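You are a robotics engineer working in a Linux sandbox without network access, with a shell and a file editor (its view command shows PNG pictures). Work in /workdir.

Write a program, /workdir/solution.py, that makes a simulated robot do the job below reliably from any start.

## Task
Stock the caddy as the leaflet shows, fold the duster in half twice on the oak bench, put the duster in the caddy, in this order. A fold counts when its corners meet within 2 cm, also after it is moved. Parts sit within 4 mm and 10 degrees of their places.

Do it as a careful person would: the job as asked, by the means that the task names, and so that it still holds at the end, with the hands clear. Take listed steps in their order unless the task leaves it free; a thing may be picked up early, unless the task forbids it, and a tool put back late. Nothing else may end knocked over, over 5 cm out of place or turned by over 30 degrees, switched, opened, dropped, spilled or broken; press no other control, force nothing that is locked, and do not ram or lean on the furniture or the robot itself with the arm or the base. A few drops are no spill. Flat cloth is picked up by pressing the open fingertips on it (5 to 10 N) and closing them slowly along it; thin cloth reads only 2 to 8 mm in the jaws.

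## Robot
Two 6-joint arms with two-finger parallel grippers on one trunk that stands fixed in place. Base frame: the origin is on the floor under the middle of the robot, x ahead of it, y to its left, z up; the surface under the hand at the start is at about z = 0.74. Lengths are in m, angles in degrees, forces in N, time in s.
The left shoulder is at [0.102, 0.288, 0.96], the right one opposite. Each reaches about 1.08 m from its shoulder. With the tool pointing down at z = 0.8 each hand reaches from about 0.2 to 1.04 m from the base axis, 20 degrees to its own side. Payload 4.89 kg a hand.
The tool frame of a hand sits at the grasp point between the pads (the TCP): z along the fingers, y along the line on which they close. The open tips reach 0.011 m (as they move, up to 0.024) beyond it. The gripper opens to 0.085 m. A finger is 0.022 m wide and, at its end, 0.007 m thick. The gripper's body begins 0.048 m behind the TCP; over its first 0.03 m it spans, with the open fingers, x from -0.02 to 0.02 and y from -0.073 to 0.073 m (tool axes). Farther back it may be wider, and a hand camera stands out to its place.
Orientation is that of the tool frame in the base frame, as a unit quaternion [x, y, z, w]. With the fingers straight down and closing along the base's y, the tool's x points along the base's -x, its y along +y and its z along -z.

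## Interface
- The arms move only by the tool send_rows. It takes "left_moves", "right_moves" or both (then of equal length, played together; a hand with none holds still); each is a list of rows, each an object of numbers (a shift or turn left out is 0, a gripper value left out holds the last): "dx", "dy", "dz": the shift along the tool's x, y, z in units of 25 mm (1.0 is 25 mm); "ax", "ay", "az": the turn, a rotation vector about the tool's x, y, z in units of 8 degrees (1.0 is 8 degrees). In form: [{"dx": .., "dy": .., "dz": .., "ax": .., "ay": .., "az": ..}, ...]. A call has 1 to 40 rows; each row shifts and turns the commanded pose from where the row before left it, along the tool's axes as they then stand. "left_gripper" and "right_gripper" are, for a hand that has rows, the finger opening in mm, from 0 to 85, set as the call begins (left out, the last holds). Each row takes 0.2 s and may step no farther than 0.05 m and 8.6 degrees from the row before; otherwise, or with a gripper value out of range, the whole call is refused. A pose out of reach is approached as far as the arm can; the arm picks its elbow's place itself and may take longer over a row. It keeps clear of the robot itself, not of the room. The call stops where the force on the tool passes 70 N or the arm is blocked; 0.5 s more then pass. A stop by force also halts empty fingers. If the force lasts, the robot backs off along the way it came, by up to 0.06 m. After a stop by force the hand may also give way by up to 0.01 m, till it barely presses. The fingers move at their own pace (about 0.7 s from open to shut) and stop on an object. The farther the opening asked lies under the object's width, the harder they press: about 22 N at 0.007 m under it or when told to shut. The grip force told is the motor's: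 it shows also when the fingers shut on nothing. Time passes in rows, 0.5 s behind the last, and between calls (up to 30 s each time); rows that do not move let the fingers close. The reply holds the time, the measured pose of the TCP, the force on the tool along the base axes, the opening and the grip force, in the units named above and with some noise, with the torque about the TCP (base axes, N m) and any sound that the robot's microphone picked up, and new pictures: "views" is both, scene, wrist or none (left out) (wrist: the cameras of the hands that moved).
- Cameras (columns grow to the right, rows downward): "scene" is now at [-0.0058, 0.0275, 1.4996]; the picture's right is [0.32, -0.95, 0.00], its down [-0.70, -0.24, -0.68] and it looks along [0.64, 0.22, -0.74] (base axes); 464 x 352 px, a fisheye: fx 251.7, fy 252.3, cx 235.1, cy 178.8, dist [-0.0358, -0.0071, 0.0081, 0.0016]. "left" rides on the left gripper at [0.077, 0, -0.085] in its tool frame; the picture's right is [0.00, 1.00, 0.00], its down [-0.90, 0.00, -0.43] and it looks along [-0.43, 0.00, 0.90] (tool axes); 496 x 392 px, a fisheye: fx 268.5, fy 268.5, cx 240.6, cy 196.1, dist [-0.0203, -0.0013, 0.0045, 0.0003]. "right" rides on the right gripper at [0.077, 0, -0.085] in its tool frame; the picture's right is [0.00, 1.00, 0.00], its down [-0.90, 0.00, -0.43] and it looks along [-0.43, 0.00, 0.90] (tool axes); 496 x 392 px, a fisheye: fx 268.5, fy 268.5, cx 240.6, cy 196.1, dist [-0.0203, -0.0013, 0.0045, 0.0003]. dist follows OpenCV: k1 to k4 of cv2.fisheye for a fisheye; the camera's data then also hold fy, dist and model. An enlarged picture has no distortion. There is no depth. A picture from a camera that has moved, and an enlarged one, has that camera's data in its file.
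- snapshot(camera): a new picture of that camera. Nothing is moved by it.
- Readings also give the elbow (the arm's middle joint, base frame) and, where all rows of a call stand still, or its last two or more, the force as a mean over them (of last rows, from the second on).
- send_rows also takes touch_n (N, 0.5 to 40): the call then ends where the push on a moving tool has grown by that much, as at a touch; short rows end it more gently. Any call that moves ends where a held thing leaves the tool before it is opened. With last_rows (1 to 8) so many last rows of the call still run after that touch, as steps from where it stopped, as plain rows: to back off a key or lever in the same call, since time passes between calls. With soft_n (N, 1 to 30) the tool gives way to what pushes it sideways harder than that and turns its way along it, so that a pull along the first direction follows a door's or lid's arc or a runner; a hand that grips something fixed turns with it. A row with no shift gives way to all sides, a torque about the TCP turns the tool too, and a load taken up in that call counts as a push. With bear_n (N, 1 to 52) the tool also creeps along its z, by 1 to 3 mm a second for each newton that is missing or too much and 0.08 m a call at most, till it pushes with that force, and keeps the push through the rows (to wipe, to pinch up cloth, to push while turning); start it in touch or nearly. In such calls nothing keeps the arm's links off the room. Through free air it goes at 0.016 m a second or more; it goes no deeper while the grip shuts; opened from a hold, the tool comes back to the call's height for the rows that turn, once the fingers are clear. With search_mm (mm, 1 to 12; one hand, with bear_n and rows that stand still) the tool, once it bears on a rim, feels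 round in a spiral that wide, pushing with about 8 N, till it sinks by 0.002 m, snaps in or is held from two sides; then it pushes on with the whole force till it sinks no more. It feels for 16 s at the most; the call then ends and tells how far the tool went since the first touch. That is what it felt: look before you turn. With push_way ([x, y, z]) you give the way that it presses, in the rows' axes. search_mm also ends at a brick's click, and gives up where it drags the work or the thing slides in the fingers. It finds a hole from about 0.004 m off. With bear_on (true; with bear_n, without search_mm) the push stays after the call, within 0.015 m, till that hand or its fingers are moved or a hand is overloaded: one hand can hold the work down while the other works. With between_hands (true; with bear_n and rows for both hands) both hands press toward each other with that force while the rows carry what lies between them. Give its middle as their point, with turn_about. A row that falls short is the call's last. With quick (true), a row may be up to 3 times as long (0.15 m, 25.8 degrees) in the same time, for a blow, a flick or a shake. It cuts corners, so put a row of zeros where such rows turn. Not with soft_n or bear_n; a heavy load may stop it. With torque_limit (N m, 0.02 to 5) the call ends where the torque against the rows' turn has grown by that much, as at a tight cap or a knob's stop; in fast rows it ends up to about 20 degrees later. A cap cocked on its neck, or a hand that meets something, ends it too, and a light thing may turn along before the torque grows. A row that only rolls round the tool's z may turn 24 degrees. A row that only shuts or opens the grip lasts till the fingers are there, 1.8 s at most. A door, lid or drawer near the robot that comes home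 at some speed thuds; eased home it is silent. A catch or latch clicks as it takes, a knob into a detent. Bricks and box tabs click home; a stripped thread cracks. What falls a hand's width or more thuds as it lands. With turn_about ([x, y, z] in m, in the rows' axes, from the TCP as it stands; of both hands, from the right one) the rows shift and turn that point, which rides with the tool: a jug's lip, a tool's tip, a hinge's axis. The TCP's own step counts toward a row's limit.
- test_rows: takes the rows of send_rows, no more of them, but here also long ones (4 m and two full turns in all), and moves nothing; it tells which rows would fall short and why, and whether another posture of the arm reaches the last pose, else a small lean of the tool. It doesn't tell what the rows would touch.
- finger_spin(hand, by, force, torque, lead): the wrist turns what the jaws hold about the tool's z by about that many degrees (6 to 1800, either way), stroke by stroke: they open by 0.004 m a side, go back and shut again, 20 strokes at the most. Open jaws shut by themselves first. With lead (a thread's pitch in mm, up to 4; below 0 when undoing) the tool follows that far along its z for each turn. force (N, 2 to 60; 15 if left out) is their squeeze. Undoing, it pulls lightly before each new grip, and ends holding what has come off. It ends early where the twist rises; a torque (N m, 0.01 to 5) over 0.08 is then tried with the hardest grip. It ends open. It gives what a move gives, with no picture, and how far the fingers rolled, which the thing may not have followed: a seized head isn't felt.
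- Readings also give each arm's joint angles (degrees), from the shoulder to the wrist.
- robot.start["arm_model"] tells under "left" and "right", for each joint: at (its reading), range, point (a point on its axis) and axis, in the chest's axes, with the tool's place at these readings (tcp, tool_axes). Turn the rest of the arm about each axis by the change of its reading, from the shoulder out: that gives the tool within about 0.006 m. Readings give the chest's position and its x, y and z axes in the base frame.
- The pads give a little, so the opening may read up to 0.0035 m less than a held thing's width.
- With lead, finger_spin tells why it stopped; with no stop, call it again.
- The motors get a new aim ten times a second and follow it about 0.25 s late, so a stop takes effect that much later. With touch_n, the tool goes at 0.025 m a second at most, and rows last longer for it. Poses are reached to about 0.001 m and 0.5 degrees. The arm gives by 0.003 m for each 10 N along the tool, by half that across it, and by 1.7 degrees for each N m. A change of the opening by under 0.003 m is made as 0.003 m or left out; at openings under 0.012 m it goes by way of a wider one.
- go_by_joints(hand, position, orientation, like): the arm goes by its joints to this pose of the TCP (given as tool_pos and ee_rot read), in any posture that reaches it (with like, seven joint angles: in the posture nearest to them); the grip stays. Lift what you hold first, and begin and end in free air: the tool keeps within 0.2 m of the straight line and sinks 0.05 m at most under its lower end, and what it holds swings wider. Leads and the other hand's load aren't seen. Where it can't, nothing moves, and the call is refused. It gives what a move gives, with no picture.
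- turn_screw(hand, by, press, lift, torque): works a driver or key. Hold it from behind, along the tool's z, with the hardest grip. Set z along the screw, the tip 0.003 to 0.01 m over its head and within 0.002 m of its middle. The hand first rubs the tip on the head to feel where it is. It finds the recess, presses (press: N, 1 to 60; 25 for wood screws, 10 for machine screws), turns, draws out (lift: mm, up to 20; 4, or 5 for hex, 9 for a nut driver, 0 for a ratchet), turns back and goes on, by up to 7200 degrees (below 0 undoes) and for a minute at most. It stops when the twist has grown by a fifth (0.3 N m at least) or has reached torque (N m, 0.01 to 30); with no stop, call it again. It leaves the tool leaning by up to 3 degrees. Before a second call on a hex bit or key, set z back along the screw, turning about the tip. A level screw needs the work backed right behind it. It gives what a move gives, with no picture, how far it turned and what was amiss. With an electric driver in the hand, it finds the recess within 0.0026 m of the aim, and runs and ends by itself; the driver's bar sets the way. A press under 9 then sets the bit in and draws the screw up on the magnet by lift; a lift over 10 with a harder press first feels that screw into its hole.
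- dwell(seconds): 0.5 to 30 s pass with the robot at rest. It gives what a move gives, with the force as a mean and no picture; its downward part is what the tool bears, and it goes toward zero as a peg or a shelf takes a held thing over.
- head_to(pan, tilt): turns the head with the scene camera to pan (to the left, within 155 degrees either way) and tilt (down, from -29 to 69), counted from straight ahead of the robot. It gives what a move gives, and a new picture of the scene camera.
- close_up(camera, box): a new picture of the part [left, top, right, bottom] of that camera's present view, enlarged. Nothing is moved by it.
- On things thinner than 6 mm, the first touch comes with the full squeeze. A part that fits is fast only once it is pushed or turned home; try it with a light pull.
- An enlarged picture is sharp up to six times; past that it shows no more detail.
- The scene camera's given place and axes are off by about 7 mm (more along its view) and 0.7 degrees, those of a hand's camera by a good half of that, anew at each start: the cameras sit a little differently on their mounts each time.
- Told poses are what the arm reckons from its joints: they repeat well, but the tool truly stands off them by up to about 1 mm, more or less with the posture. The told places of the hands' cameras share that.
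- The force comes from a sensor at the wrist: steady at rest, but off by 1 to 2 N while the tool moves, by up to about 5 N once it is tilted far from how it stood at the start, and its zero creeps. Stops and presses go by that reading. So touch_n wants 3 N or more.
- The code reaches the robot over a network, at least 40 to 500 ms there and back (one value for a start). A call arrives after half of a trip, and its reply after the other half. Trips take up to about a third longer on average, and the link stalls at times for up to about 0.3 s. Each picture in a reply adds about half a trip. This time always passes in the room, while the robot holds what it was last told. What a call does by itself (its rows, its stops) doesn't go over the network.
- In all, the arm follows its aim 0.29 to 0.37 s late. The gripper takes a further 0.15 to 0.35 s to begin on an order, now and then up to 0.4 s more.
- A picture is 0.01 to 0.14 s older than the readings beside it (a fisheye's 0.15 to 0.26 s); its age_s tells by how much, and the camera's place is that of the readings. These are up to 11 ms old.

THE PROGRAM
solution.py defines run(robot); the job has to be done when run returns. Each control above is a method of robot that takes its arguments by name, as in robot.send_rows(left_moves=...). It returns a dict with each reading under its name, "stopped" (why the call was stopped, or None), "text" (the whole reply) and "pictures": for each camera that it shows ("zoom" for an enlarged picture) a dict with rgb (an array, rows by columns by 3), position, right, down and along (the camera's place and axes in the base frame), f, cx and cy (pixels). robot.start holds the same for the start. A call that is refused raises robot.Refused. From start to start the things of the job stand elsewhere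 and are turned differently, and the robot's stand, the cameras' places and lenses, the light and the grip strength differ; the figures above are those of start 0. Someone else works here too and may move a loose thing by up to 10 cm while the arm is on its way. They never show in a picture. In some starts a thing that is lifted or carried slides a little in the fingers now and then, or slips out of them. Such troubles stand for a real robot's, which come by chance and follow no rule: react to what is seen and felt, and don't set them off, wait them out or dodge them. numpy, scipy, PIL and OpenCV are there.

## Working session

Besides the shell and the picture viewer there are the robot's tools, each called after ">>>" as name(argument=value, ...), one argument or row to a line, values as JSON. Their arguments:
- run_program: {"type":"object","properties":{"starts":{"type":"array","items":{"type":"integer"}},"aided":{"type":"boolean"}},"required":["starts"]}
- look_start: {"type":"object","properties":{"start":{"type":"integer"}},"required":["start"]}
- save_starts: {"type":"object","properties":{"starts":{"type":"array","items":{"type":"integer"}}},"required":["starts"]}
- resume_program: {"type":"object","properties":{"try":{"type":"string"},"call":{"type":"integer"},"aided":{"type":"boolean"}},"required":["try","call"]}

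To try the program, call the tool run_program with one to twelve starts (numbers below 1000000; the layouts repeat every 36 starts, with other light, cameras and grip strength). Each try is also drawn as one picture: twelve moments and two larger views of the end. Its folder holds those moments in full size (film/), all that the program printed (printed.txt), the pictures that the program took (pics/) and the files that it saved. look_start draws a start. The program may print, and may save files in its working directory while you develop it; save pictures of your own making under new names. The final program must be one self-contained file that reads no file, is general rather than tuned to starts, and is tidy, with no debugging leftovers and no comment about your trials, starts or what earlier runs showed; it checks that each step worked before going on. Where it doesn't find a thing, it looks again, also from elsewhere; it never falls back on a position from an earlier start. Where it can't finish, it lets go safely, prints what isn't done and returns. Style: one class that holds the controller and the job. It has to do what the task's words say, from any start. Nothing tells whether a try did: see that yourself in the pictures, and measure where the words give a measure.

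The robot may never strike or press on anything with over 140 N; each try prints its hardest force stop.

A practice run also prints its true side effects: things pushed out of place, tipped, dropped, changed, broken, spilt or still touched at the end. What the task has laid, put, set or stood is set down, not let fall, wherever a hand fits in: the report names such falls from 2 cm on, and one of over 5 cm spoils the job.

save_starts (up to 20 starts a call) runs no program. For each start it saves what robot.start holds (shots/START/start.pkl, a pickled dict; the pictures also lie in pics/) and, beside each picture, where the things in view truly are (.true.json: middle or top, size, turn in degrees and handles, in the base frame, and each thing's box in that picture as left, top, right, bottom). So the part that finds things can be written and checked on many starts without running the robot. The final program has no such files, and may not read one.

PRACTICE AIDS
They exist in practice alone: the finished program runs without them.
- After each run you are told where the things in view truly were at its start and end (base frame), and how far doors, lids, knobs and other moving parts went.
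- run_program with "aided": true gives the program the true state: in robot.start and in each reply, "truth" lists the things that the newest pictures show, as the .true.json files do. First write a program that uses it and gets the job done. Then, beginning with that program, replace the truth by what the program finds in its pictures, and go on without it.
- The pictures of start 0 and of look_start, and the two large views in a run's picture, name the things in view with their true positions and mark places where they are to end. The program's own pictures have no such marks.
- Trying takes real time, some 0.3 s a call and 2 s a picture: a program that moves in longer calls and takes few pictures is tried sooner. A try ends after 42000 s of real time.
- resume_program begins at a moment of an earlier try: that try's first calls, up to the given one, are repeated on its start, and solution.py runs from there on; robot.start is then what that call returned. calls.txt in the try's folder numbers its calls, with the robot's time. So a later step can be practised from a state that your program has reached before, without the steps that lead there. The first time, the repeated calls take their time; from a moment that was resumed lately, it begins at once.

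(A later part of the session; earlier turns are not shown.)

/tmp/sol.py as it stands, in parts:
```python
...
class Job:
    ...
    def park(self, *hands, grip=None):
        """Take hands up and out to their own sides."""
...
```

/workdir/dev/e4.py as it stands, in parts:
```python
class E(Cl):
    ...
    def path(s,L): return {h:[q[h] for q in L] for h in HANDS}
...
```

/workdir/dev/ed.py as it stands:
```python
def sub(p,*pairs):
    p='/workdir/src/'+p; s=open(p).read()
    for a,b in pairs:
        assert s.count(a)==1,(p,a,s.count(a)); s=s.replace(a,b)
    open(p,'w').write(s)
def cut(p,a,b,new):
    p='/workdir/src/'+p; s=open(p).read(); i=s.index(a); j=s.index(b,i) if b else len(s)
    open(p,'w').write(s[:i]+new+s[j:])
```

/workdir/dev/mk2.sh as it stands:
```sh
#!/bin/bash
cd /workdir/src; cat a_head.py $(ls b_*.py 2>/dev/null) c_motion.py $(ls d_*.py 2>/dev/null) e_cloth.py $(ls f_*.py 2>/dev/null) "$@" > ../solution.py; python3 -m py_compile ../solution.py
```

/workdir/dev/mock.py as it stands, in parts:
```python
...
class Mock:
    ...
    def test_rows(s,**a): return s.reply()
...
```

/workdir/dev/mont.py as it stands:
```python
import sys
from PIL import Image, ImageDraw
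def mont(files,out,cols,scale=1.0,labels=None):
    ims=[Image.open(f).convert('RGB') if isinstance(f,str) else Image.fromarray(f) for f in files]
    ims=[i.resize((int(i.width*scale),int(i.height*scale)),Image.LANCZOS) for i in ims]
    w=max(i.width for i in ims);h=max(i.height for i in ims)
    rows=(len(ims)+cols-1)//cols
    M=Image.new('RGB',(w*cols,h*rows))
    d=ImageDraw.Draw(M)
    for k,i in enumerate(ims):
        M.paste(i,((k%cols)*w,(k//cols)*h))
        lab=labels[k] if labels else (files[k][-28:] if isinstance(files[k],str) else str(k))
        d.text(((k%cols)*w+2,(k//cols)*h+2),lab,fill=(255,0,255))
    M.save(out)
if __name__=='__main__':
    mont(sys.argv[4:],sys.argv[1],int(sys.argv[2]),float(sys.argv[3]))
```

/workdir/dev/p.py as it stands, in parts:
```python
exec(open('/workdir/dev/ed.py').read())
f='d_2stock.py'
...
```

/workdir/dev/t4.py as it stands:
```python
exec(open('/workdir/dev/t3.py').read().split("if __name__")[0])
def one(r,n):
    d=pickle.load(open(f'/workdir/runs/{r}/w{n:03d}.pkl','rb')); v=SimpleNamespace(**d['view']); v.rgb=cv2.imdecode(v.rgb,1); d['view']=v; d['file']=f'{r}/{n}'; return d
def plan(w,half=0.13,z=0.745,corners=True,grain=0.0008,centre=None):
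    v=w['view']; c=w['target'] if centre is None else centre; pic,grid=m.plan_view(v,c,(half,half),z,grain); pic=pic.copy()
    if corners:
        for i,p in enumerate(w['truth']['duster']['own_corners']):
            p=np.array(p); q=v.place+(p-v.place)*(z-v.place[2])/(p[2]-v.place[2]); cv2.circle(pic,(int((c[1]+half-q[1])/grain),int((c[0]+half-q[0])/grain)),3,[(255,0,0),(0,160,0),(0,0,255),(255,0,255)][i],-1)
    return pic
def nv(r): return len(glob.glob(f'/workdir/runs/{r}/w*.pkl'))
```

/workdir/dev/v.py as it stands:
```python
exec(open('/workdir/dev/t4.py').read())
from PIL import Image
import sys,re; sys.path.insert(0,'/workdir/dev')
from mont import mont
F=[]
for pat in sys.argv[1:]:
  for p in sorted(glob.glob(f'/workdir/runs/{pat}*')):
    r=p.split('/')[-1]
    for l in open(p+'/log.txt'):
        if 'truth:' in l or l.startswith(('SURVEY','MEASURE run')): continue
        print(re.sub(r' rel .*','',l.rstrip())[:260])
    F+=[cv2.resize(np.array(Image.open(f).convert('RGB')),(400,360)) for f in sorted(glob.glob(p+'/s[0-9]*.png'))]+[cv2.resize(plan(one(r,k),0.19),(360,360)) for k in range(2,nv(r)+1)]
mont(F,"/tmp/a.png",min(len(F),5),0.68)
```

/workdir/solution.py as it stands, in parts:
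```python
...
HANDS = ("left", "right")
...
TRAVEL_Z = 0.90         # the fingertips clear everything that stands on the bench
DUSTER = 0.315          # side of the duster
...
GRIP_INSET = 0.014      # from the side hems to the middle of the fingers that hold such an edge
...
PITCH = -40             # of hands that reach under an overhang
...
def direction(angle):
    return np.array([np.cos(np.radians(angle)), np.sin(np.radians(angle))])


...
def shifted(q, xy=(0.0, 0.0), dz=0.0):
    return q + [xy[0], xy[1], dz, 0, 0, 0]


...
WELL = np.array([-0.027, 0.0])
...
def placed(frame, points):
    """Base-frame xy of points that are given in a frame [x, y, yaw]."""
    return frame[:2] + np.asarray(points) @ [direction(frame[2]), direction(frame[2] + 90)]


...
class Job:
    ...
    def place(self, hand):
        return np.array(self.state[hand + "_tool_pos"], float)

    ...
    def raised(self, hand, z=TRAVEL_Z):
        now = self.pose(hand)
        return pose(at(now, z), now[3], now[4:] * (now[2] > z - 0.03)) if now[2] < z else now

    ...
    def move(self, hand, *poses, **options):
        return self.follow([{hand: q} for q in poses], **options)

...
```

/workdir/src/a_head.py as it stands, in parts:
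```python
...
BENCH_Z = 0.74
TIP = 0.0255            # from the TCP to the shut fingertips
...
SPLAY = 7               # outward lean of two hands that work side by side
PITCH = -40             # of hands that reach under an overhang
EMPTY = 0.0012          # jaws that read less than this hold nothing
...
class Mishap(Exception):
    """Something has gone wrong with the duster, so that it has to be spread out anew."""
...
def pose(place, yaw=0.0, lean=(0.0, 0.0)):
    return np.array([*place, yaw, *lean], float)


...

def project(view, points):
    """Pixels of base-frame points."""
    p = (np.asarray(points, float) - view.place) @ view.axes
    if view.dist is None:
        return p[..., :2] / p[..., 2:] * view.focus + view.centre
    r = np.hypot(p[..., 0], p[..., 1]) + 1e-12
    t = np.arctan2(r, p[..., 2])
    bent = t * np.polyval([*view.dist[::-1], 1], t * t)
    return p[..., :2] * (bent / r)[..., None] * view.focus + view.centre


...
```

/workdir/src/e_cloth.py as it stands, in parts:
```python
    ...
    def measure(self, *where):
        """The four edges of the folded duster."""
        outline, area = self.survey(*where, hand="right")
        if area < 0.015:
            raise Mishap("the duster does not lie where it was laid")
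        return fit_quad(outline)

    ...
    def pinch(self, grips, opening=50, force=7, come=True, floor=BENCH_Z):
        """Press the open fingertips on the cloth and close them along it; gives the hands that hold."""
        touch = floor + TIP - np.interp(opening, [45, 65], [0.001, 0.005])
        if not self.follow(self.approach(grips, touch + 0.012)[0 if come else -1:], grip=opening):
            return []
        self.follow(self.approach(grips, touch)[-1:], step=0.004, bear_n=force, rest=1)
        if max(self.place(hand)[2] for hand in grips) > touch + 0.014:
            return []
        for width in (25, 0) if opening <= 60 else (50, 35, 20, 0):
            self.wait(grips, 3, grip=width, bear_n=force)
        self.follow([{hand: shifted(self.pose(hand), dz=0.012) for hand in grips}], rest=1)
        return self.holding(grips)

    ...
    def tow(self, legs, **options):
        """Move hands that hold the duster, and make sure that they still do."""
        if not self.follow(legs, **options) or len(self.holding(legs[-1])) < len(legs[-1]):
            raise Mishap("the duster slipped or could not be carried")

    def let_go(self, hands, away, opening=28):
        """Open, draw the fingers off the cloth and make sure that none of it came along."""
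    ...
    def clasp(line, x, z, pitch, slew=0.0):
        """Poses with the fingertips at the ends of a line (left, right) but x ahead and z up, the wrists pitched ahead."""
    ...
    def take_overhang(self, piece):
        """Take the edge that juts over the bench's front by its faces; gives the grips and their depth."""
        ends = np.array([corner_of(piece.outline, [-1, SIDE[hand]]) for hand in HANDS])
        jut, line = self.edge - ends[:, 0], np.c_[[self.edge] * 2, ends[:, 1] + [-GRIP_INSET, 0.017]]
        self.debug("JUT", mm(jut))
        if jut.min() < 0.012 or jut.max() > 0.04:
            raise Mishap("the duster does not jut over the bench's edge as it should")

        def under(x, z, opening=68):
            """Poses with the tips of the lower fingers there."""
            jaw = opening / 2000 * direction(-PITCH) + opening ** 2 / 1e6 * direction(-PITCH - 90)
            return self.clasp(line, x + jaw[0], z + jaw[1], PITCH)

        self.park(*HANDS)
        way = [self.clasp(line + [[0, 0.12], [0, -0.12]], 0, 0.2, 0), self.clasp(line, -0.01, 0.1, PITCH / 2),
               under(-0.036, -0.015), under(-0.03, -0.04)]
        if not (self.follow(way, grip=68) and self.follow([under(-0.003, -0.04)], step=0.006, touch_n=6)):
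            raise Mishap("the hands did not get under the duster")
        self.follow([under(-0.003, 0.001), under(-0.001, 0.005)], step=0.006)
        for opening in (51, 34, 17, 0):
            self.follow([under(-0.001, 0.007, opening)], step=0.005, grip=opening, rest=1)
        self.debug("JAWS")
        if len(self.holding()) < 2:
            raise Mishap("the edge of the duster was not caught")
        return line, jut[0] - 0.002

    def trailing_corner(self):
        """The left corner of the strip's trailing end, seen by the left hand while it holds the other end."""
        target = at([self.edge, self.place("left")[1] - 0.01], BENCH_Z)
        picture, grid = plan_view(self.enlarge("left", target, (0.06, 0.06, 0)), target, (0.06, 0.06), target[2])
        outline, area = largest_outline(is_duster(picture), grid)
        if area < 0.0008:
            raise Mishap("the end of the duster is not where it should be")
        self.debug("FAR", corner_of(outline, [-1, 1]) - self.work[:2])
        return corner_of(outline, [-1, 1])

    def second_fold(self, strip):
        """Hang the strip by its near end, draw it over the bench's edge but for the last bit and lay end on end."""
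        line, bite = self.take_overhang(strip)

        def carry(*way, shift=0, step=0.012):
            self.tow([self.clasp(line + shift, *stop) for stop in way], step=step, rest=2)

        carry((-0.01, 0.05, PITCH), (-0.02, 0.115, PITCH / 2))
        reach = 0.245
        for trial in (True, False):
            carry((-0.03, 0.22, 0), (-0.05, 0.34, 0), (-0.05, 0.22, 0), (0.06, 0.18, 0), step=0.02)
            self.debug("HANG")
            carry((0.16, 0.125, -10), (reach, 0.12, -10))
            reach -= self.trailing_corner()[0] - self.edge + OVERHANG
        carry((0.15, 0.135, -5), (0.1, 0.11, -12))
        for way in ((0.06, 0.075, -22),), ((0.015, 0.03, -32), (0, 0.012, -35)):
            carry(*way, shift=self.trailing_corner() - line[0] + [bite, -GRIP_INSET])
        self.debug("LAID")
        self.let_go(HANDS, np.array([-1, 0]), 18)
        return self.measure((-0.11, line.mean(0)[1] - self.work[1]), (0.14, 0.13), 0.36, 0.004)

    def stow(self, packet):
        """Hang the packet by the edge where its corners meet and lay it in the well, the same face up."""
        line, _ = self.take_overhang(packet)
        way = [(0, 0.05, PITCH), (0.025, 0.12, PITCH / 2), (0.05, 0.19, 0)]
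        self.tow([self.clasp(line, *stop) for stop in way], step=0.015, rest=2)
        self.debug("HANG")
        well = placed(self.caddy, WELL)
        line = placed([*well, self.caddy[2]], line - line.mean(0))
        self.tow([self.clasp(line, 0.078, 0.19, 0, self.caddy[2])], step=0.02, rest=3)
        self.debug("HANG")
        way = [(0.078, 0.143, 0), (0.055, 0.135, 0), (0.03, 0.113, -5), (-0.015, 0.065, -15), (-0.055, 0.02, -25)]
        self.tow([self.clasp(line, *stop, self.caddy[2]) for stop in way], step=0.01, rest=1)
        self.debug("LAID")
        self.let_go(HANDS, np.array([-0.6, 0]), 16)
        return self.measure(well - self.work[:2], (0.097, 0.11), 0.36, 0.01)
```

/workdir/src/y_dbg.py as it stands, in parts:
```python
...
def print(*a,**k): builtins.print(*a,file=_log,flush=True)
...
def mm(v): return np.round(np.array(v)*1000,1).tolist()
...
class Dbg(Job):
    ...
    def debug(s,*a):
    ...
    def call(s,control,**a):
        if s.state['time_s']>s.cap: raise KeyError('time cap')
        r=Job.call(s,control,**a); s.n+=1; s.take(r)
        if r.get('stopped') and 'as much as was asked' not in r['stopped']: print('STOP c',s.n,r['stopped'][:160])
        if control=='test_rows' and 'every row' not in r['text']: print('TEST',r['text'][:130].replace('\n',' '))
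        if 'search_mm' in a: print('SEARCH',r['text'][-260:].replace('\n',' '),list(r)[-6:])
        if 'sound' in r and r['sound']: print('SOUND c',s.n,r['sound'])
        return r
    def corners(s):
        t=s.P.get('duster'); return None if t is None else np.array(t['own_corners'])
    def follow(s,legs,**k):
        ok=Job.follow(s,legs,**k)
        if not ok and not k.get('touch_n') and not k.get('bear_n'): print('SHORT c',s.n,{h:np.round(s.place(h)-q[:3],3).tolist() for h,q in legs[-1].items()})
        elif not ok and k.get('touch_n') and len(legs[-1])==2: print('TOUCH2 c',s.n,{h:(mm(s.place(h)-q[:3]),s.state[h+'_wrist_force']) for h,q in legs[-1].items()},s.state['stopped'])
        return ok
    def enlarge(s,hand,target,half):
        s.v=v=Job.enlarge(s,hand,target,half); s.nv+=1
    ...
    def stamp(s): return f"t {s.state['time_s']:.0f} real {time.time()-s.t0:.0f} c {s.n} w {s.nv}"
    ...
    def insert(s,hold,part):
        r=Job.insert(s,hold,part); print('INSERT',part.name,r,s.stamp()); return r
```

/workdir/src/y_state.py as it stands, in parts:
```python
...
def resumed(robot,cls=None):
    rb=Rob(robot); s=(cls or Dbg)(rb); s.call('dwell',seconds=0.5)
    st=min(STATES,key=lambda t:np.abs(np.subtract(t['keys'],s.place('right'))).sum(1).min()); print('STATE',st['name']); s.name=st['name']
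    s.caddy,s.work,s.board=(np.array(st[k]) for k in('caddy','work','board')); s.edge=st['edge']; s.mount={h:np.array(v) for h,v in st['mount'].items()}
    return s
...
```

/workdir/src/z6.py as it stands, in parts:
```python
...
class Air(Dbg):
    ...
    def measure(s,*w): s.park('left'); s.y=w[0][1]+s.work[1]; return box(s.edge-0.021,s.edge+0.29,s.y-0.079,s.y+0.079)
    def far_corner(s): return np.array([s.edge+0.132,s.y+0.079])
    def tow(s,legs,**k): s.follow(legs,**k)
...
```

```bash
cd /workdir && python dev/v.py 050_
```

```text
STATE 028_start202
     TRUE [[-190.6, 56.4, -13.0], [-191.6, 58.4, -4.0], [123.4, 57.4, 4.0], [119.4, 55.4, 2.0]] d01,12,23,30,02,13 [9, 315, 5, 310, 314, 311] t 243 real 169 c 3 w 1
JUT [21.5, 27.5]
JAWS [[2, 131, -2], [2, 136, -1], [308, 141, -22], [304, 139, -24]] [ 0.3414 -0.0708  0.7669] [0.3416 0.0634 0.7664]
HANG [[0, 130, 0], [1, 135, -1], [-69, 145, -307], [-79, 142, -304]] D [5, 314, 11, 314, 315, 313] c 15
FAR [-157.5, 66.0] [[-151.6, 65.4, 1.0], [-149.6, 62.4, 6.0]]
HANG [[0, 131, -2], [0, 136, -3], [-75, 143, -309], [-83, 140, -306]] D [5, 315, 9, 315, 316, 314] c 19
FAR [-189.5, 66.0] [[-189.6, 64.4, -13.0], [-191.6, 62.4, -6.0]]
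FAR [-187.5, 65.5] [[-188.6, 64.4, -15.0], [-190.6, 61.4, -9.0]]
FAR [-188.5, 68.0] [[-187.6, 64.4, -16.0], [-190.6, 61.4, -9.0]]
LAID [[1, 131, -1], [1, 136, 0], [-2, 140, -61], [-9, 136, -55]] D [5, 61, 10, 55, 61, 56] c 27
MEASURE second_fold edges [159.2, 144.1, 163.4, 146.6] stray 2.8 gaps [1.9, 1.2, 2.2, 1.0]
     TRUE [[-192.6, 55.4, -12.0], [-195.6, 61.4, -1.0], [-184.6, 62.4, -29.0], [-192.6, 59.4, -23.0]] d01,12,23,30,02,13 [13, 30, 10, 12, 20, 22] t 318 real 419 c 33 w 6
JUT [26.5, 22.5]
JAWS [[-9, 136, 6], [-6, 139, 9], [9, 142, -15], [6, 138, -10]] [ 0.3414 -0.0701  0.7676] [0.3415 0.0665 0.7673]
HANG [[2, 132, 11], [3, 136, 10], [-2, 140, -17], [0, 136, -11]] D [4, 28, 7, 22, 29, 21] c 44
HANG [[0, 133, 10], [1, 137, 9], [-3, 140, -18], [-2, 137, -12]] D [4, 27, 7, 22, 29, 21] c 46
LAID [[-2, 133, 12], [-1, 138, 11], [7, 141, -15], [5, 137, -10]] D [5, 27, 7, 23, 30, 22] c 48
MEASURE stow edges [161.9, 138.0, 159.2, 140.9] stray 5.0 gaps [1.3, 1.6, 1.3, 0.3]
     TRUE [[-95.6, -265.6, 20.0], [-91.6, -261.6, 31.0], [-94.6, -262.6, 7.0], [-100.6, -269.6, 14.0]] d01,12,23,30,02,13 [12, 24, 12, 9, 13, 21] t 372 real 595 c 54 w 7
DONE t 372 real 595 c 54 w 7
```

View /tmp/a.png

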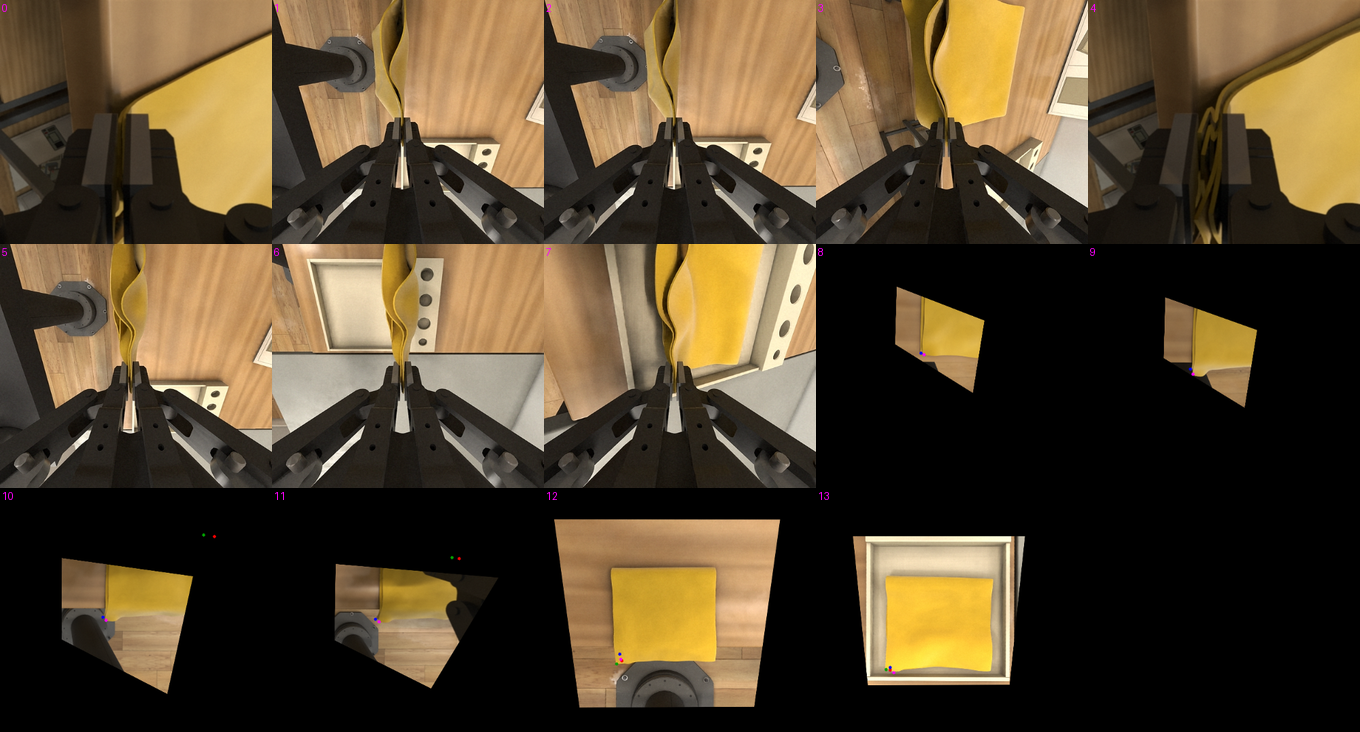

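```bash
cd /workdir; cp src/e_cloth.py dev/e_cloth_b1.txt; cat > /tmp/e1.py <<'E'
exec(open('/workdir/dev/ed.py').read())
f='e_cloth.py'
old=open('/workdir/dev/e_cloth_turnstow.txt').read()
far=old[old.index('    def far_corner'):old.index('    def second_fold')]
cut(f,'    def trailing_corner','',far+'''    def second_fold(self, strip):
        """Lift the near end of the strip, draw the far end up to half way and lay the one on the other."""
        line, bite = self.take_overhang(strip)
        self.tow([self.clasp(line, -0.01, 0.05, PITCH), self.clasp(line, -0.03, 0.115, PITCH / 2)], step=0.015)
        height = 0.175
        for _ in range(3):
            self.tow([self.clasp(line, -0.045, height, 0)], step=0.012, rest=2)
            excess = self.far_corner()[0] - (self.edge - 0.028 + DUSTER / 2)
            if excess < 0.003:
                break
            height += excess
        self.debug("HANG")
        for way in ((-0.15, 0.15, 0), (0.2, 0.115, 5), (0.55, 0.075, 12)), ((0.9, 0.03, 18), (1, 0.012, 20)):
            x, y = self.far_corner() - line[0] - [bite, GRIP_INSET]
            self.tow([self.clasp(line + [0, y], share * x, z, pitch) for share, z, pitch in way], step=0.012, rest=2)
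        self.debug("LAID")
        self.let_go(HANDS, np.array([1, 0]), 18)
        return self.measure((-0.11, line.mean(0)[1] - self.work[1]), (0.14, 0.13), 0.36, 0.004)

    def stow(self, packet):
        """Hang the packet by its crease and draw it over the caddy's left wall into the well, the same face up."""
        line, _ = self.take_overhang(packet)
        way = [(0, 0.05, PITCH), (0.025, 0.12, PITCH / 2), (0.05, 0.19, 0)]
        self.tow([self.clasp(line, *stop) for stop in way], step=0.015, rest=2)
        self.debug("HANG")
        well, slew = placed(self.caddy, WELL), self.caddy[2] + 90
        here, there = line.mean(0) + [0.05, 0], well + 0.15 * direction(slew)

        def turned(middle, angle):
            return placed([*middle, angle], line - line.mean(0))

        self.tow([self.clasp(turned(here + (there - here) * t, slew * t), 0, 0.19, 0, slew * t)
                  for t in np.linspace(0, 1, 16)], step=0.012, rest=3)
        way = [(0.15, 0.17, 0), (0.135, 0.15, 0), (0.075, 0.105, 8), (0.015, 0.06, 15), (-0.047, 0.02, 18)]
        self.tow([self.clasp(turned(well, slew), *stop, slew) for stop in way], step=0.012, rest=1)
        self.debug("LAID")
        self.let_go(HANDS, -direction(slew), 20)
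        self.move("left", shifted(self.raised("left", TRAVEL_Z + 0.03), (-0.03, 0.15)))
        return self.measure(well - self.work[:2], (0.097, 0.11), 0.36, 0.01)
''')
E
python /tmp/e1.py && cat > src/z5.py <<'E'
def run(robot):
    s=resumed(robot); s.cap=s.state['time_s']+300
    try:
        packet=s.measure((-0.11, s.place('right')[1]-s.work[1]), (0.14, 0.13), 0.36, 0.004)
        s.stow(packet); print('DONE',s.stamp())
    except Exception: print(traceback.format_exc())
E
python dev/mkres.py 045_start140; bash dev/mk2.sh y_dbg.py y_state.py z5.py && grep -c "def turned" solution.py
```

```text
1
```

>>> resume_program(
  try="045_start140",
  call=503,
  aided=true,
)

```text
start 140: the program ran to its end; ended at 833 s after 8 calls; force stops 0; side effects: duster is still touched; picture: runs/051_start140/film.png
truly, at the start (base frame, m): stubby brush middle [0.759, 0.378, 0.752], turned -108.0 degrees; air puffer middle [0.475, 0.509, 0.795], turned -154.0 degrees; cleaner bottle middle [0.507, 0.423, 0.785], turned -124.0 degrees; swab tube middle [0.581, 0.51, 0.783], turned -35.0 degrees; duster middle [0.645, 0.172, 0.759], its own corners [[0.595, 0.13, 0.741], [0.547, 0.207, 0.742], [0.634, 0.152, 0.78], [0.736, 0.114, 0.748]], 20% lying open; oak bench top [0.728, 0.13, 0.74], turned -90.0 degrees; caddy top [0.571, -0.175, 0.746], turned -90.0 degrees; cleaning job board middle [0.598, 0.465, 0.744], turned -90.0 degrees; caddy middle [0.598, -0.175, 0.755], turned -90.0 degrees
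truly, at the end (base frame, m): stubby brush middle [0.7, -0.098, 0.791], turned -163.0 degrees; air puffer middle [0.7, -0.15, 0.8], turned 177.0 degrees; cleaner bottle middle [0.701, -0.203, 0.79], turned -127.0 degrees; swab tube middle [0.701, -0.252, 0.788], turned -172.0 degrees; duster middle [0.469, 0.066, 0.744], its own corners [[0.545, 0.136, 0.741], [0.539, 0.132, 0.754], [0.55, 0.138, 0.746], [0.541, 0.142, 0.741]], 27% lying open; oak bench top [0.728, 0.13, 0.74], turned -90.0 degrees; caddy top [0.572, -0.175, 0.746], turned -90.0 degrees; caddy middle [0.599, -0.175, 0.755], turned -90.0 degrees; cleaning job board middle [0.598, 0.465, 0.744], turned -90.0 degrees
```

```bash
cd /workdir && python dev/v.py 051_
```

```text
STATE 045_start140
     TRUE [[-32.3, -26.5, 1.0], [-38.3, -30.5, 15.0], [-27.3, -24.5, 6.0], [-36.3, -20.5, 1.0]] d01,12,23,30,02,13 [16, 15, 11, 7, 7, 17] t 823 real 5 c 3 w 1
JUT [20.5, 19.5]
TOUCH2 c 6 {'left': ([-23.7, 0.4, 1.2], [0.8, 0.0, 0.1]), 'right': ([-15.0, -0.9, -0.9], [-0.2, -0.5, 0.0])} None
Traceback (most recent call last):
  File "solution.py", line 1424, in run
    s.stow(packet); print('DONE',s.stamp())
    ~~~~~~^^^^^^^^
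  File "solution.py", line 1265, in stow
    line, _ = self.take_overhang(packet)
              ~~~~~~~~~~~~~~~~~~^^^^^^^^
  File "solution.py", line 1225, in take_overhang
    raise Mishap("the hands did not get under the duster")
<run_path>.Mishap: the hands did not get under the duster
Traceback (most recent call last):
  File "/workdir/dev/v.py", line 13, in <module>
    mont(F,"/tmp/a.png",min(len(F),5),0.68)
    ~~~~^^^^^^^^^^^^^^^^^^^^^^^^^^^^^^^^^^^
  File "/workdir/dev/mont.py", line 6, in mont
    w=max(i.width for i in ims);h=max(i.height for i in ims)
ValueError: max() iterable argument is empty
```

View /tmp/a.png

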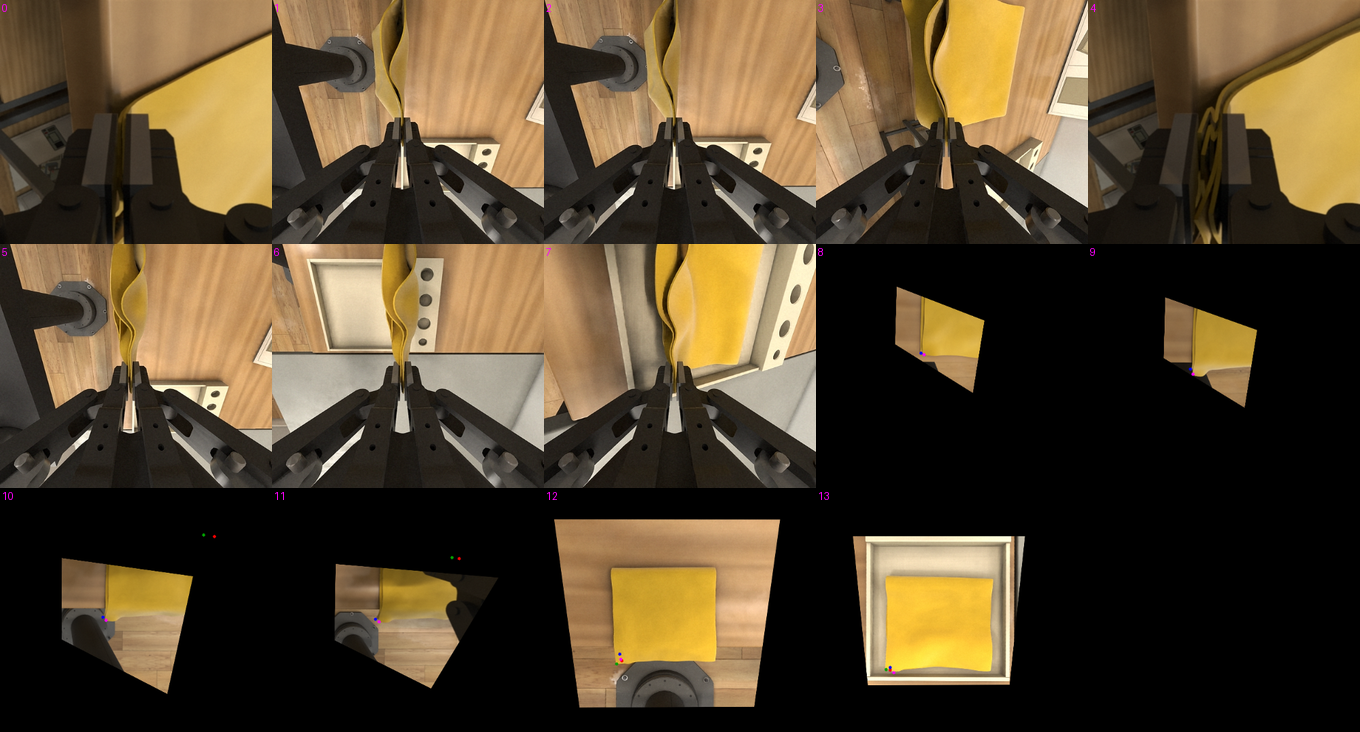

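```bash
cd /workdir && cat > /tmp/e1.py <<'E'
exec(open('/workdir/dev/ed.py').read())
cut('y_dbg.py',"        if not ok and not k.get('touch_n') and not k.get('bear_n')","        return ok\n    def enlarge","""        if not ok and not k.get('bear_n') and not (k.get('touch_n') and s.state['stopped']): print('SHORT c',s.n,{h:mm(s.place(h)-q[:3]) for h,q in legs[-1].items()},[l[:230] for l in s.state['text'].split('\\n') if 'short' in l or 'reach' in l or ' arm' in l][:2])
""")
E
python /tmp/e1.py; bash dev/mk2.sh y_dbg.py y_state.py z5.py; tail -5 runs/051_start140/calls.txt
```

```text
507 822.6 s send_rows
508 822.8 s close_up
509 826.8 s send_rows
510 831.6 s send_rows
511 832.8 s send_rows
```

>>> resume_program(
  try="045_start140",
  call=503,
  aided=true,
)

```text
start 140: the program ran to its end; ended at 833 s after 8 calls; force stops 0; side effects: duster is still touched; picture: runs/052_start140/film.png
truly, at the start (base frame, m): stubby brush middle [0.759, 0.378, 0.752], turned -108.0 degrees; air puffer middle [0.475, 0.509, 0.795], turned -154.0 degrees; cleaner bottle middle [0.507, 0.423, 0.785], turned -124.0 degrees; swab tube middle [0.581, 0.51, 0.783], turned -35.0 degrees; duster middle [0.645, 0.172, 0.759], its own corners [[0.595, 0.13, 0.741], [0.547, 0.207, 0.742], [0.634, 0.152, 0.78], [0.736, 0.114, 0.748]], 20% lying open; oak bench top [0.728, 0.13, 0.74], turned -90.0 degrees; caddy top [0.571, -0.175, 0.746], turned -90.0 degrees; cleaning job board middle [0.598, 0.465, 0.744], turned -90.0 degrees; caddy middle [0.598, -0.175, 0.755], turned -90.0 degrees
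truly, at the end (base frame, m): stubby brush middle [0.7, -0.098, 0.791], turned -163.0 degrees; air puffer middle [0.7, -0.15, 0.8], turned 177.0 degrees; cleaner bottle middle [0.701, -0.203, 0.79], turned -127.0 degrees; swab tube middle [0.701, -0.252, 0.788], turned -172.0 degrees; duster middle [0.469, 0.066, 0.744], its own corners [[0.545, 0.136, 0.741], [0.539, 0.132, 0.755], [0.55, 0.138, 0.746], [0.541, 0.142, 0.741]], 27% lying open; oak bench top [0.728, 0.13, 0.74], turned -90.0 degrees; caddy top [0.572, -0.175, 0.746], turned -90.0 degrees; caddy middle [0.599, -0.175, 0.755], turned -90.0 degrees; cleaning job board middle [0.598, 0.465, 0.744], turned -90.0 degrees
```

```bash
cd /workdir && grep -A1 SHORT runs/052_start140/log.txt | cut -c1-900
```

```text
SHORT c 6 {'left': [-19.8, 0.2, 1.5], 'right': [-15.2, -0.6, -1.1]} ["left hand out of reach, approached as far as the arm can: row 2 (row 2: the arm would meet the robot's body; short by 0.004 m and 0.0 degrees)"]
Traceback (most recent call last):
```

```bash
cd /workdir && cat > src/z7.py <<'E'
import re
def run(robot):
    global SPLAY
    s=Dbg(robot); s.park('left','right',grip=68)
    def test(legs):
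        rows=s.rows(legs,0.05,20); t=robot.test_rows(**{h+'_moves':p for h,p in rows.items()})['text']
        if 'hand would fall short' not in t: return '.'
        return ('O' if 'other arm' in t else 'B' if 'body' in t else 'X')+('l' if 'left hand would' in t else '')+('r' if 'right hand would' in t else '')
    for SPLAY in (7,4):
      for pitch in (-40,-35,-30):
        for edge in (0.359,0.409):
          o=[]
          for y in (-0.04,0,0.03,0.056,0.08):
            line=np.array([[edge,y+0.065],[edge,y-0.062]])
            def under(x,z):
                jaw=0.034*direction(-pitch)+0.0046*direction(-pitch-90); return s.clasp(line,x+jaw[0],z+jaw[1],pitch)
            way=[s.clasp(line+[[0,0.12],[0,-0.12]],0,0.2,0),s.clasp(line,-0.01,0.1,pitch/2)]
            o.append(test(way+[under(-0.036,-0.015),under(-0.03,-0.04),under(-0.003,-0.04)])+'/'+test(way+[under(-0.03,-0.005),under(-0.022,-0.028),under(-0.003,-0.028),under(-0.003,0)])+'/'+test(way+[s.clasp(line,0,0.007,pitch),s.clasp(line,-0.01,0.05,pitch)]))
          print(SPLAY,pitch,edge,*[f'{x:12}' for x in o])
E
bash dev/mk2.sh y_dbg.py z7.py
```

```text
(no output)
```

>>> run_program(
  starts=[8],
)

```text
start 8: the program ran to its end; ended at 76 s after 182 calls; force stops 0; side effects: none; picture: runs/053_start8/film.png
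truly, at the start (base frame, m): stubby brush middle [0.528, 0.537, 0.786], turned 50.0 degrees; air puffer middle [0.572, 0.336, 0.761], turned 5.0 degrees; cleaner bottle middle [0.675, 0.351, 0.754], turned 4.0 degrees; swab tube middle [0.49, 0.469, 0.783], turned 165.0 degrees; duster middle [0.618, 0.153, 0.762], its own corners [[0.561, 0.091, 0.752], [0.531, 0.193, 0.741], [0.643, 0.113, 0.79], [0.689, 0.073, 0.741]], 19% lying open; oak bench top [0.678, 0.13, 0.74], turned -90.0 degrees; caddy top [0.521, -0.175, 0.746], turned -90.0 degrees; cleaning job board middle [0.548, 0.465, 0.744], turned -90.0 degrees; caddy middle [0.548, -0.175, 0.755], turned -90.0 degrees; leaflet middle [0.802, 0.177, 0.873], turned -93.0 degrees
truly, at the end (base frame, m): stubby brush middle [0.528, 0.537, 0.786], turned 50.0 degrees; air puffer middle [0.572, 0.336, 0.761], turned 5.0 degrees; cleaner bottle middle [0.675, 0.351, 0.754], turned 4.0 degrees; swab tube middle [0.49, 0.469, 0.783], turned 165.0 degrees; duster middle [0.618, 0.153, 0.762], its own corners [[0.561, 0.091, 0.752], [0.531, 0.193, 0.741], [0.643, 0.113, 0.79], [0.689, 0.073, 0.741]], 19% lying open; oak bench top [0.678, 0.13, 0.74], turned -90.0 degrees; caddy top [0.521, -0.175, 0.746], turned -90.0 degrees; cleaning job board middle [0.548, 0.465, 0.744], turned -90.0 degrees
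```

```bash
cd /workdir && cat runs/053_start8/log.txt | cut -c1-200
```

```text
7 -40 0.359 ././.        ././.        ././.        ././.        Bl/./.      
7 -40 0.409 ././.        ././.        ././.        Bl/./.       Bl/./.      
7 -35 0.359 ././.        ././.        ././.        ././.        ././.       
7 -35 0.409 ././.        ././.        ././.        ././.        ././.       
7 -30 0.359 ././.        ././.        ././.        ././.        ././.       
7 -30 0.409 ././.        ././.        ././.        ././.        ././.       
4 -40 0.359 ././.        ././.        ././.        ././.        ././.       
4 -40 0.409 ././.        ././.        ././.        ././.        ././.       
4 -35 0.359 ././.        ././.        ././.        ././.        ././.       
4 -35 0.409 ././.        ././.        ././.        ././.        ././.       
4 -30 0.359 ././.        ././.        ././.        ././.        ././.       
4 -30 0.409 ././.        ././.        ././.        ././.        ././.       
```

```bash
cd /workdir; cat > /tmp/e1.py <<'E'
exec(open('/workdir/dev/ed.py').read())
sub('a_head.py',('PITCH = -40 ','PITCH = -36 '))
sub('e_cloth.py',('under(-0.036, -0.015), under(-0.03, -0.04)]','under(-0.034, -0.012), under(-0.028, -0.04)]'))
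E
python /tmp/e1.py; bash dev/mk2.sh y_dbg.py y_state.py z5.py
```

```text
(no output)
```

>>> resume_program(
  try="045_start140",
  call=503,
  aided=true,
)

```text
start 140: the program ran to its end; ended at 843 s after 14 calls; force stops 0; side effects: duster is still touched; picture: runs/054_start140/film.png
truly, at the start (base frame, m): stubby brush middle [0.759, 0.378, 0.752], turned -108.0 degrees; air puffer middle [0.475, 0.509, 0.795], turned -154.0 degrees; cleaner bottle middle [0.507, 0.423, 0.785], turned -124.0 degrees; swab tube middle [0.581, 0.51, 0.783], turned -35.0 degrees; duster middle [0.645, 0.172, 0.759], its own corners [[0.595, 0.13, 0.741], [0.547, 0.207, 0.742], [0.634, 0.152, 0.78], [0.736, 0.114, 0.748]], 20% lying open; oak bench top [0.728, 0.13, 0.74], turned -90.0 degrees; caddy top [0.571, -0.175, 0.746], turned -90.0 degrees; cleaning job board middle [0.598, 0.465, 0.744], turned -90.0 degrees; caddy middle [0.598, -0.175, 0.755], turned -90.0 degrees
truly, at the end (base frame, m): stubby brush middle [0.7, -0.098, 0.791], turned -163.0 degrees; air puffer middle [0.7, -0.15, 0.8], turned 177.0 degrees; cleaner bottle middle [0.701, -0.203, 0.79], turned -127.0 degrees; swab tube middle [0.701, -0.252, 0.788], turned -172.0 degrees; duster middle [0.474, 0.059, 0.745], its own corners [[0.56, 0.119, 0.741], [0.552, 0.113, 0.755], [0.563, 0.118, 0.746], [0.556, 0.125, 0.741]], 25% lying open; oak bench top [0.728, 0.13, 0.74], turned -90.0 degrees; caddy top [0.572, -0.175, 0.746], turned -90.0 degrees; caddy middle [0.599, -0.175, 0.755], turned -90.0 degrees; cleaning job board middle [0.598, 0.465, 0.744], turned -90.0 degrees
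```

```bash
cd /workdir && python dev/v.py 054_
```

```text
STATE 045_start140
     TRUE [[-32.3, -26.5, 1.0], [-38.3, -30.5, 15.0], [-27.3, -24.5, 6.0], [-36.3, -20.5, 1.0]] d01,12,23,30,02,13 [16, 15, 11, 7, 7, 17] t 823 real 5 c 3 w 1
JUT [20.5, 19.5]
JAWS [[167, 118, -29], [159, 112, -15], [169, 117, -24], [163, 124, -29]] [0.3935 0.001  0.77  ] [0.3924 0.1378 0.7674]
Traceback (most recent call last):
  File "solution.py", line 1423, in run
    s.stow(packet); print('DONE',s.stamp())
    ~~~~~~^^^^^^^^
  File "solution.py", line 1265, in stow
    line, _ = self.take_overhang(packet)
              ~~~~~~~~~~~~~~~~~~^^^^^^^^
  File "solution.py", line 1231, in take_overhang
    raise Mishap("the edge of the duster was not caught")
<run_path>.Mishap: the edge of the duster was not caught
```

```bash
cd /workdir && python - <<'E'
import sys,glob; sys.path.insert(0,'dev')
from mont import mont
from PIL import Image
import numpy as np,cv2
F=[np.array(Image.open(f).convert('RGB')) for f in sorted(glob.glob('runs/054_start140/s0*.png'))+sorted(glob.glob('runs/054_start140/film/*'))[-3:-1]]
mont([cv2.resize(f,(480,380)) for f in F],'/tmp/a.png',3,0.9)
E
```

```text
(no output)
```

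View /tmp/a.png

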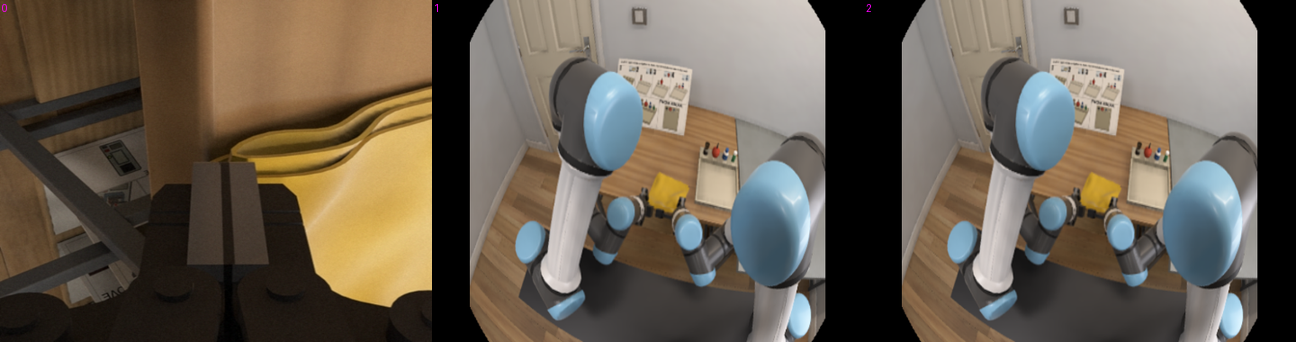

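```bash
cd /workdir && cat > src/z5.py <<'E'
class Step(Dbg):
    on=False
    def follow(s,legs,**k):
        if s.on and k.get('step',1)<0.007 and not k.get('touch_n') and 'grip' not in k:
            a={h:s.pose(h) for h in HANDS}; legs=[{h:a[h]+(legs[0][h]-a[h])*t for h in HANDS} for t in (.35,.6,.8,1)]+legs[1:]
            for l in legs: ok=Dbg.follow(s,[l],**k); s.debug('JAWS')
            return ok
        ok=Dbg.follow(s,legs,**k)
        if s.on and (k.get('touch_n') or k.get('grip') in(51,34,17)): s.debug('JAWS')
        return ok
    def debug(s,*a):
        if a[0]=='JAWS':
            v=s.call('close_up',camera='left',box=[150,150,330,330])['pictures']['zoom']; s.k+=1; Image.fromarray(v['rgb']).save(f's{s.k:02d}_J.png'); print('J',mm(s.corners()-s.work),mm(s.place('left')-[s.edge,0,BENCH_Z]))
        else: Dbg.debug(s,*a)
def run(robot):
    s=resumed(robot,Step); s.cap=s.state['time_s']+300
    try:
        packet=s.measure((-0.11, s.place('right')[1]-s.work[1]), (0.14, 0.13), 0.36, 0.004); s.on=True
        s.stow(packet); print('DONE',s.stamp())
    except Exception: print(traceback.format_exc()[-100:])
E
bash dev/mk2.sh y_dbg.py y_state.py z5.py
```

```text
(no output)
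```

>>> resume_program(
  try="045_start140",
  call=503,
  aided=true,
)

```text
start 140: the program ran to its end; ended at 849 s after 27 calls; force stops 0; side effects: duster is still touched; picture: runs/055_start140/film.png
truly, at the start (base frame, m): stubby brush middle [0.759, 0.378, 0.752], turned -108.0 degrees; air puffer middle [0.475, 0.509, 0.795], turned -154.0 degrees; cleaner bottle middle [0.507, 0.423, 0.785], turned -124.0 degrees; swab tube middle [0.581, 0.51, 0.783], turned -35.0 degrees; duster middle [0.645, 0.172, 0.759], its own corners [[0.595, 0.13, 0.741], [0.547, 0.207, 0.742], [0.634, 0.152, 0.78], [0.736, 0.114, 0.748]], 20% lying open; oak bench top [0.728, 0.13, 0.74], turned -90.0 degrees; caddy top [0.571, -0.175, 0.746], turned -90.0 degrees; cleaning job board middle [0.598, 0.465, 0.744], turned -90.0 degrees; caddy middle [0.598, -0.175, 0.755], turned -90.0 degrees
truly, at the end (base frame, m): stubby brush middle [0.7, -0.098, 0.791], turned -163.0 degrees; air puffer middle [0.7, -0.15, 0.8], turned 177.0 degrees; cleaner bottle middle [0.701, -0.203, 0.79], turned -127.0 degrees; swab tube middle [0.701, -0.252, 0.788], turned -172.0 degrees; duster middle [0.488, 0.064, 0.744], its own corners [[0.57, 0.128, 0.741], [0.564, 0.124, 0.755], [0.575, 0.13, 0.746], [0.566, 0.134, 0.741]], 27% lying open; oak bench top [0.728, 0.13, 0.74], turned -90.0 degrees; caddy top [0.572, -0.175, 0.746], turned -90.0 degrees; caddy middle [0.599, -0.175, 0.755], turned -90.0 degrees; cleaning job board middle [0.598, 0.465, 0.744], turned -90.0 degrees
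```

```bash
cd /workdir && python dev/v.py 055_
```

```text
STATE 045_start140
     TRUE [[-32.3, -26.5, 1.0], [-38.3, -30.5, 15.0], [-27.3, -24.5, 6.0], [-36.3, -20.5, 1.0]] d01,12,23,30,02,13 [16, 15, 11, 7, 7, 17] t 823 real 5 c 3 w 1
JUT [20.5, 19.5]
J [[-7.3, -34.5, 1.0], [-13.3, -37.5, 14.0], [-2.3, -32.5, 6.0], [-11.3, -28.5, 1.0]] [12.1, 138.4, -3.0]
J [[-7.3, -34.5, 1.0], [-13.3, -38.5, 15.0], [-2.3, -32.5, 6.0], [-11.3, -28.5, 1.0]] [12.5, 138.3, 10.3]
J [[-7.3, -34.5, 1.0], [-13.3, -38.5, 15.0], [-2.3, -32.5, 6.0], [-11.3, -28.5, 1.0]] [12.3, 137.4, 21.3]
J [[-7.3, -34.5, 1.0], [-13.3, -38.5, 15.0], [-2.3, -32.5, 6.0], [-11.3, -28.5, 1.0]] [11.8, 138.4, 29.6]
J [[-7.3, -34.5, 1.0], [-13.3, -38.5, 15.0], [-2.3, -32.5, 6.0], [-11.3, -28.5, 1.0]] [13.0, 138.6, 37.7]
J [[-7.3, -34.5, 1.0], [-13.3, -38.5, 15.0], [-2.3, -32.5, 6.0], [-11.3, -28.5, 1.0]] [14.2, 138.1, 41.6]
J [[-7.3, -34.5, 1.0], [-13.3, -38.5, 15.0], [-2.3, -32.5, 6.0], [-11.3, -28.5, 1.0]] [6.4, 136.8, 40.7]
J [[-7.3, -34.5, 1.0], [-13.3, -38.5, 15.0], [-2.3, -32.5, 6.0], [-11.3, -28.5, 1.0]] [-2.0, 138.0, 36.7]
J [[-7.3, -34.5, 1.0], [-13.3, -38.5, 15.0], [-2.3, -32.5, 6.0], [-11.3, -28.5, 1.0]] [-8.0, 138.3, 32.1]
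J [[-7.3, -34.5, 1.0], [-13.3, -38.5, 15.0], [-2.3, -32.5, 6.0], [-11.3, -28.5, 1.0]] [-16.1, 137.8, 27.6]
p("the edge of the duster was not caught")
<run_path>.Mishap: the edge of the duster was not caught
```

View /tmp/a.png

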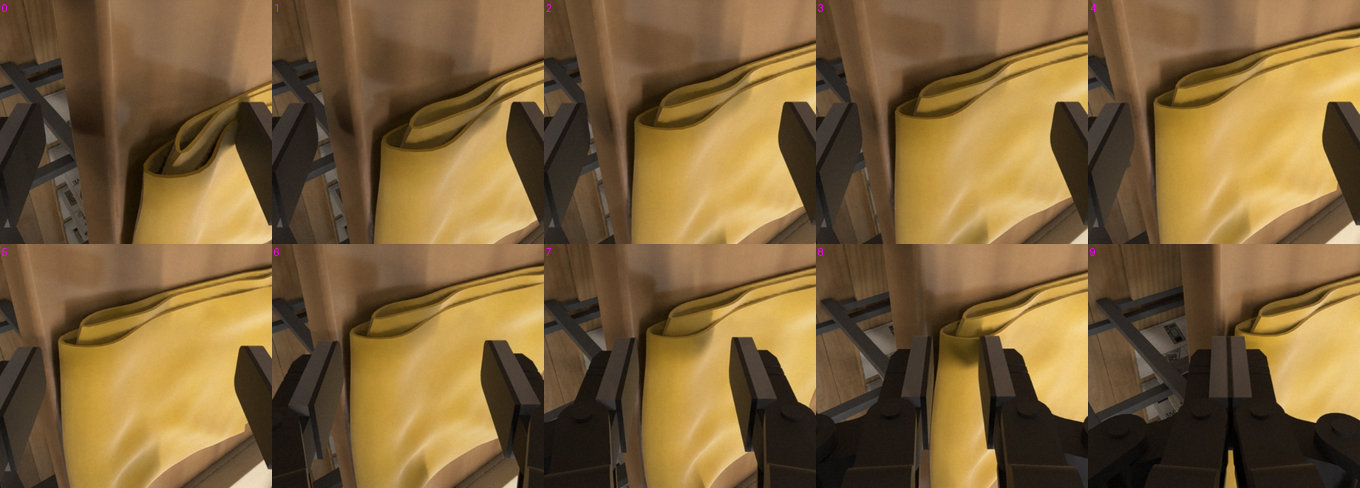

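```bash
cd /workdir; cat > /tmp/e1.py <<'E'
exec(open('/workdir/dev/ed.py').read())
f='e_cloth.py'
cut(f,'        def under(x, z, opening=68)','        self.debug("JAWS")','''        def under(x, z, opening=85):
            """Poses with the tips of the lower fingers there."""
            jaw = opening / 2000 * direction(-PITCH) + retreat(opening) * direction(-PITCH - 90)
            return self.clasp(line, x + jaw[0], z + jaw[1], PITCH)

        self.park(*HANDS)
        way = [self.clasp(line + [[0, 0.12], [0, -0.12]], 0, 0.2, 0), self.clasp(line, -0.01, 0.1, PITCH / 2),
               under(-0.04, -0.005), under(-0.022, -0.033)]
        if not (self.follow(way, grip=85) and self.follow([under(-0.003, -0.033)], step=0.006, touch_n=6)):
            raise Mishap("the hands did not get under the duster")
        self.follow([under(-0.003, 0.001), under(-0.001, 0.005)], step=0.006)
        for opening in (68, 51, 34, 17, 0):
            self.follow([under(-0.001, 0.007, opening)], step=0.005, grip=opening, rest=1)
''')
sub(f,('floor + TIP - np.interp(opening, [45, 65], [0.001, 0.005])','floor + TIP - retreat(opening)'))
sub('a_head.py',('def project(view','''def retreat(opening):
    """How far the fingertips have drawn back at an opening (mm)."""
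    return np.interp(opening, [30, 45, 65, 85], [0, 0.001, 0.005, 0.0135])


def project(view'''))
E
python /tmp/e1.py; bash dev/mk2.sh y_dbg.py y_state.py z5.py
```

```text
(no output)
```

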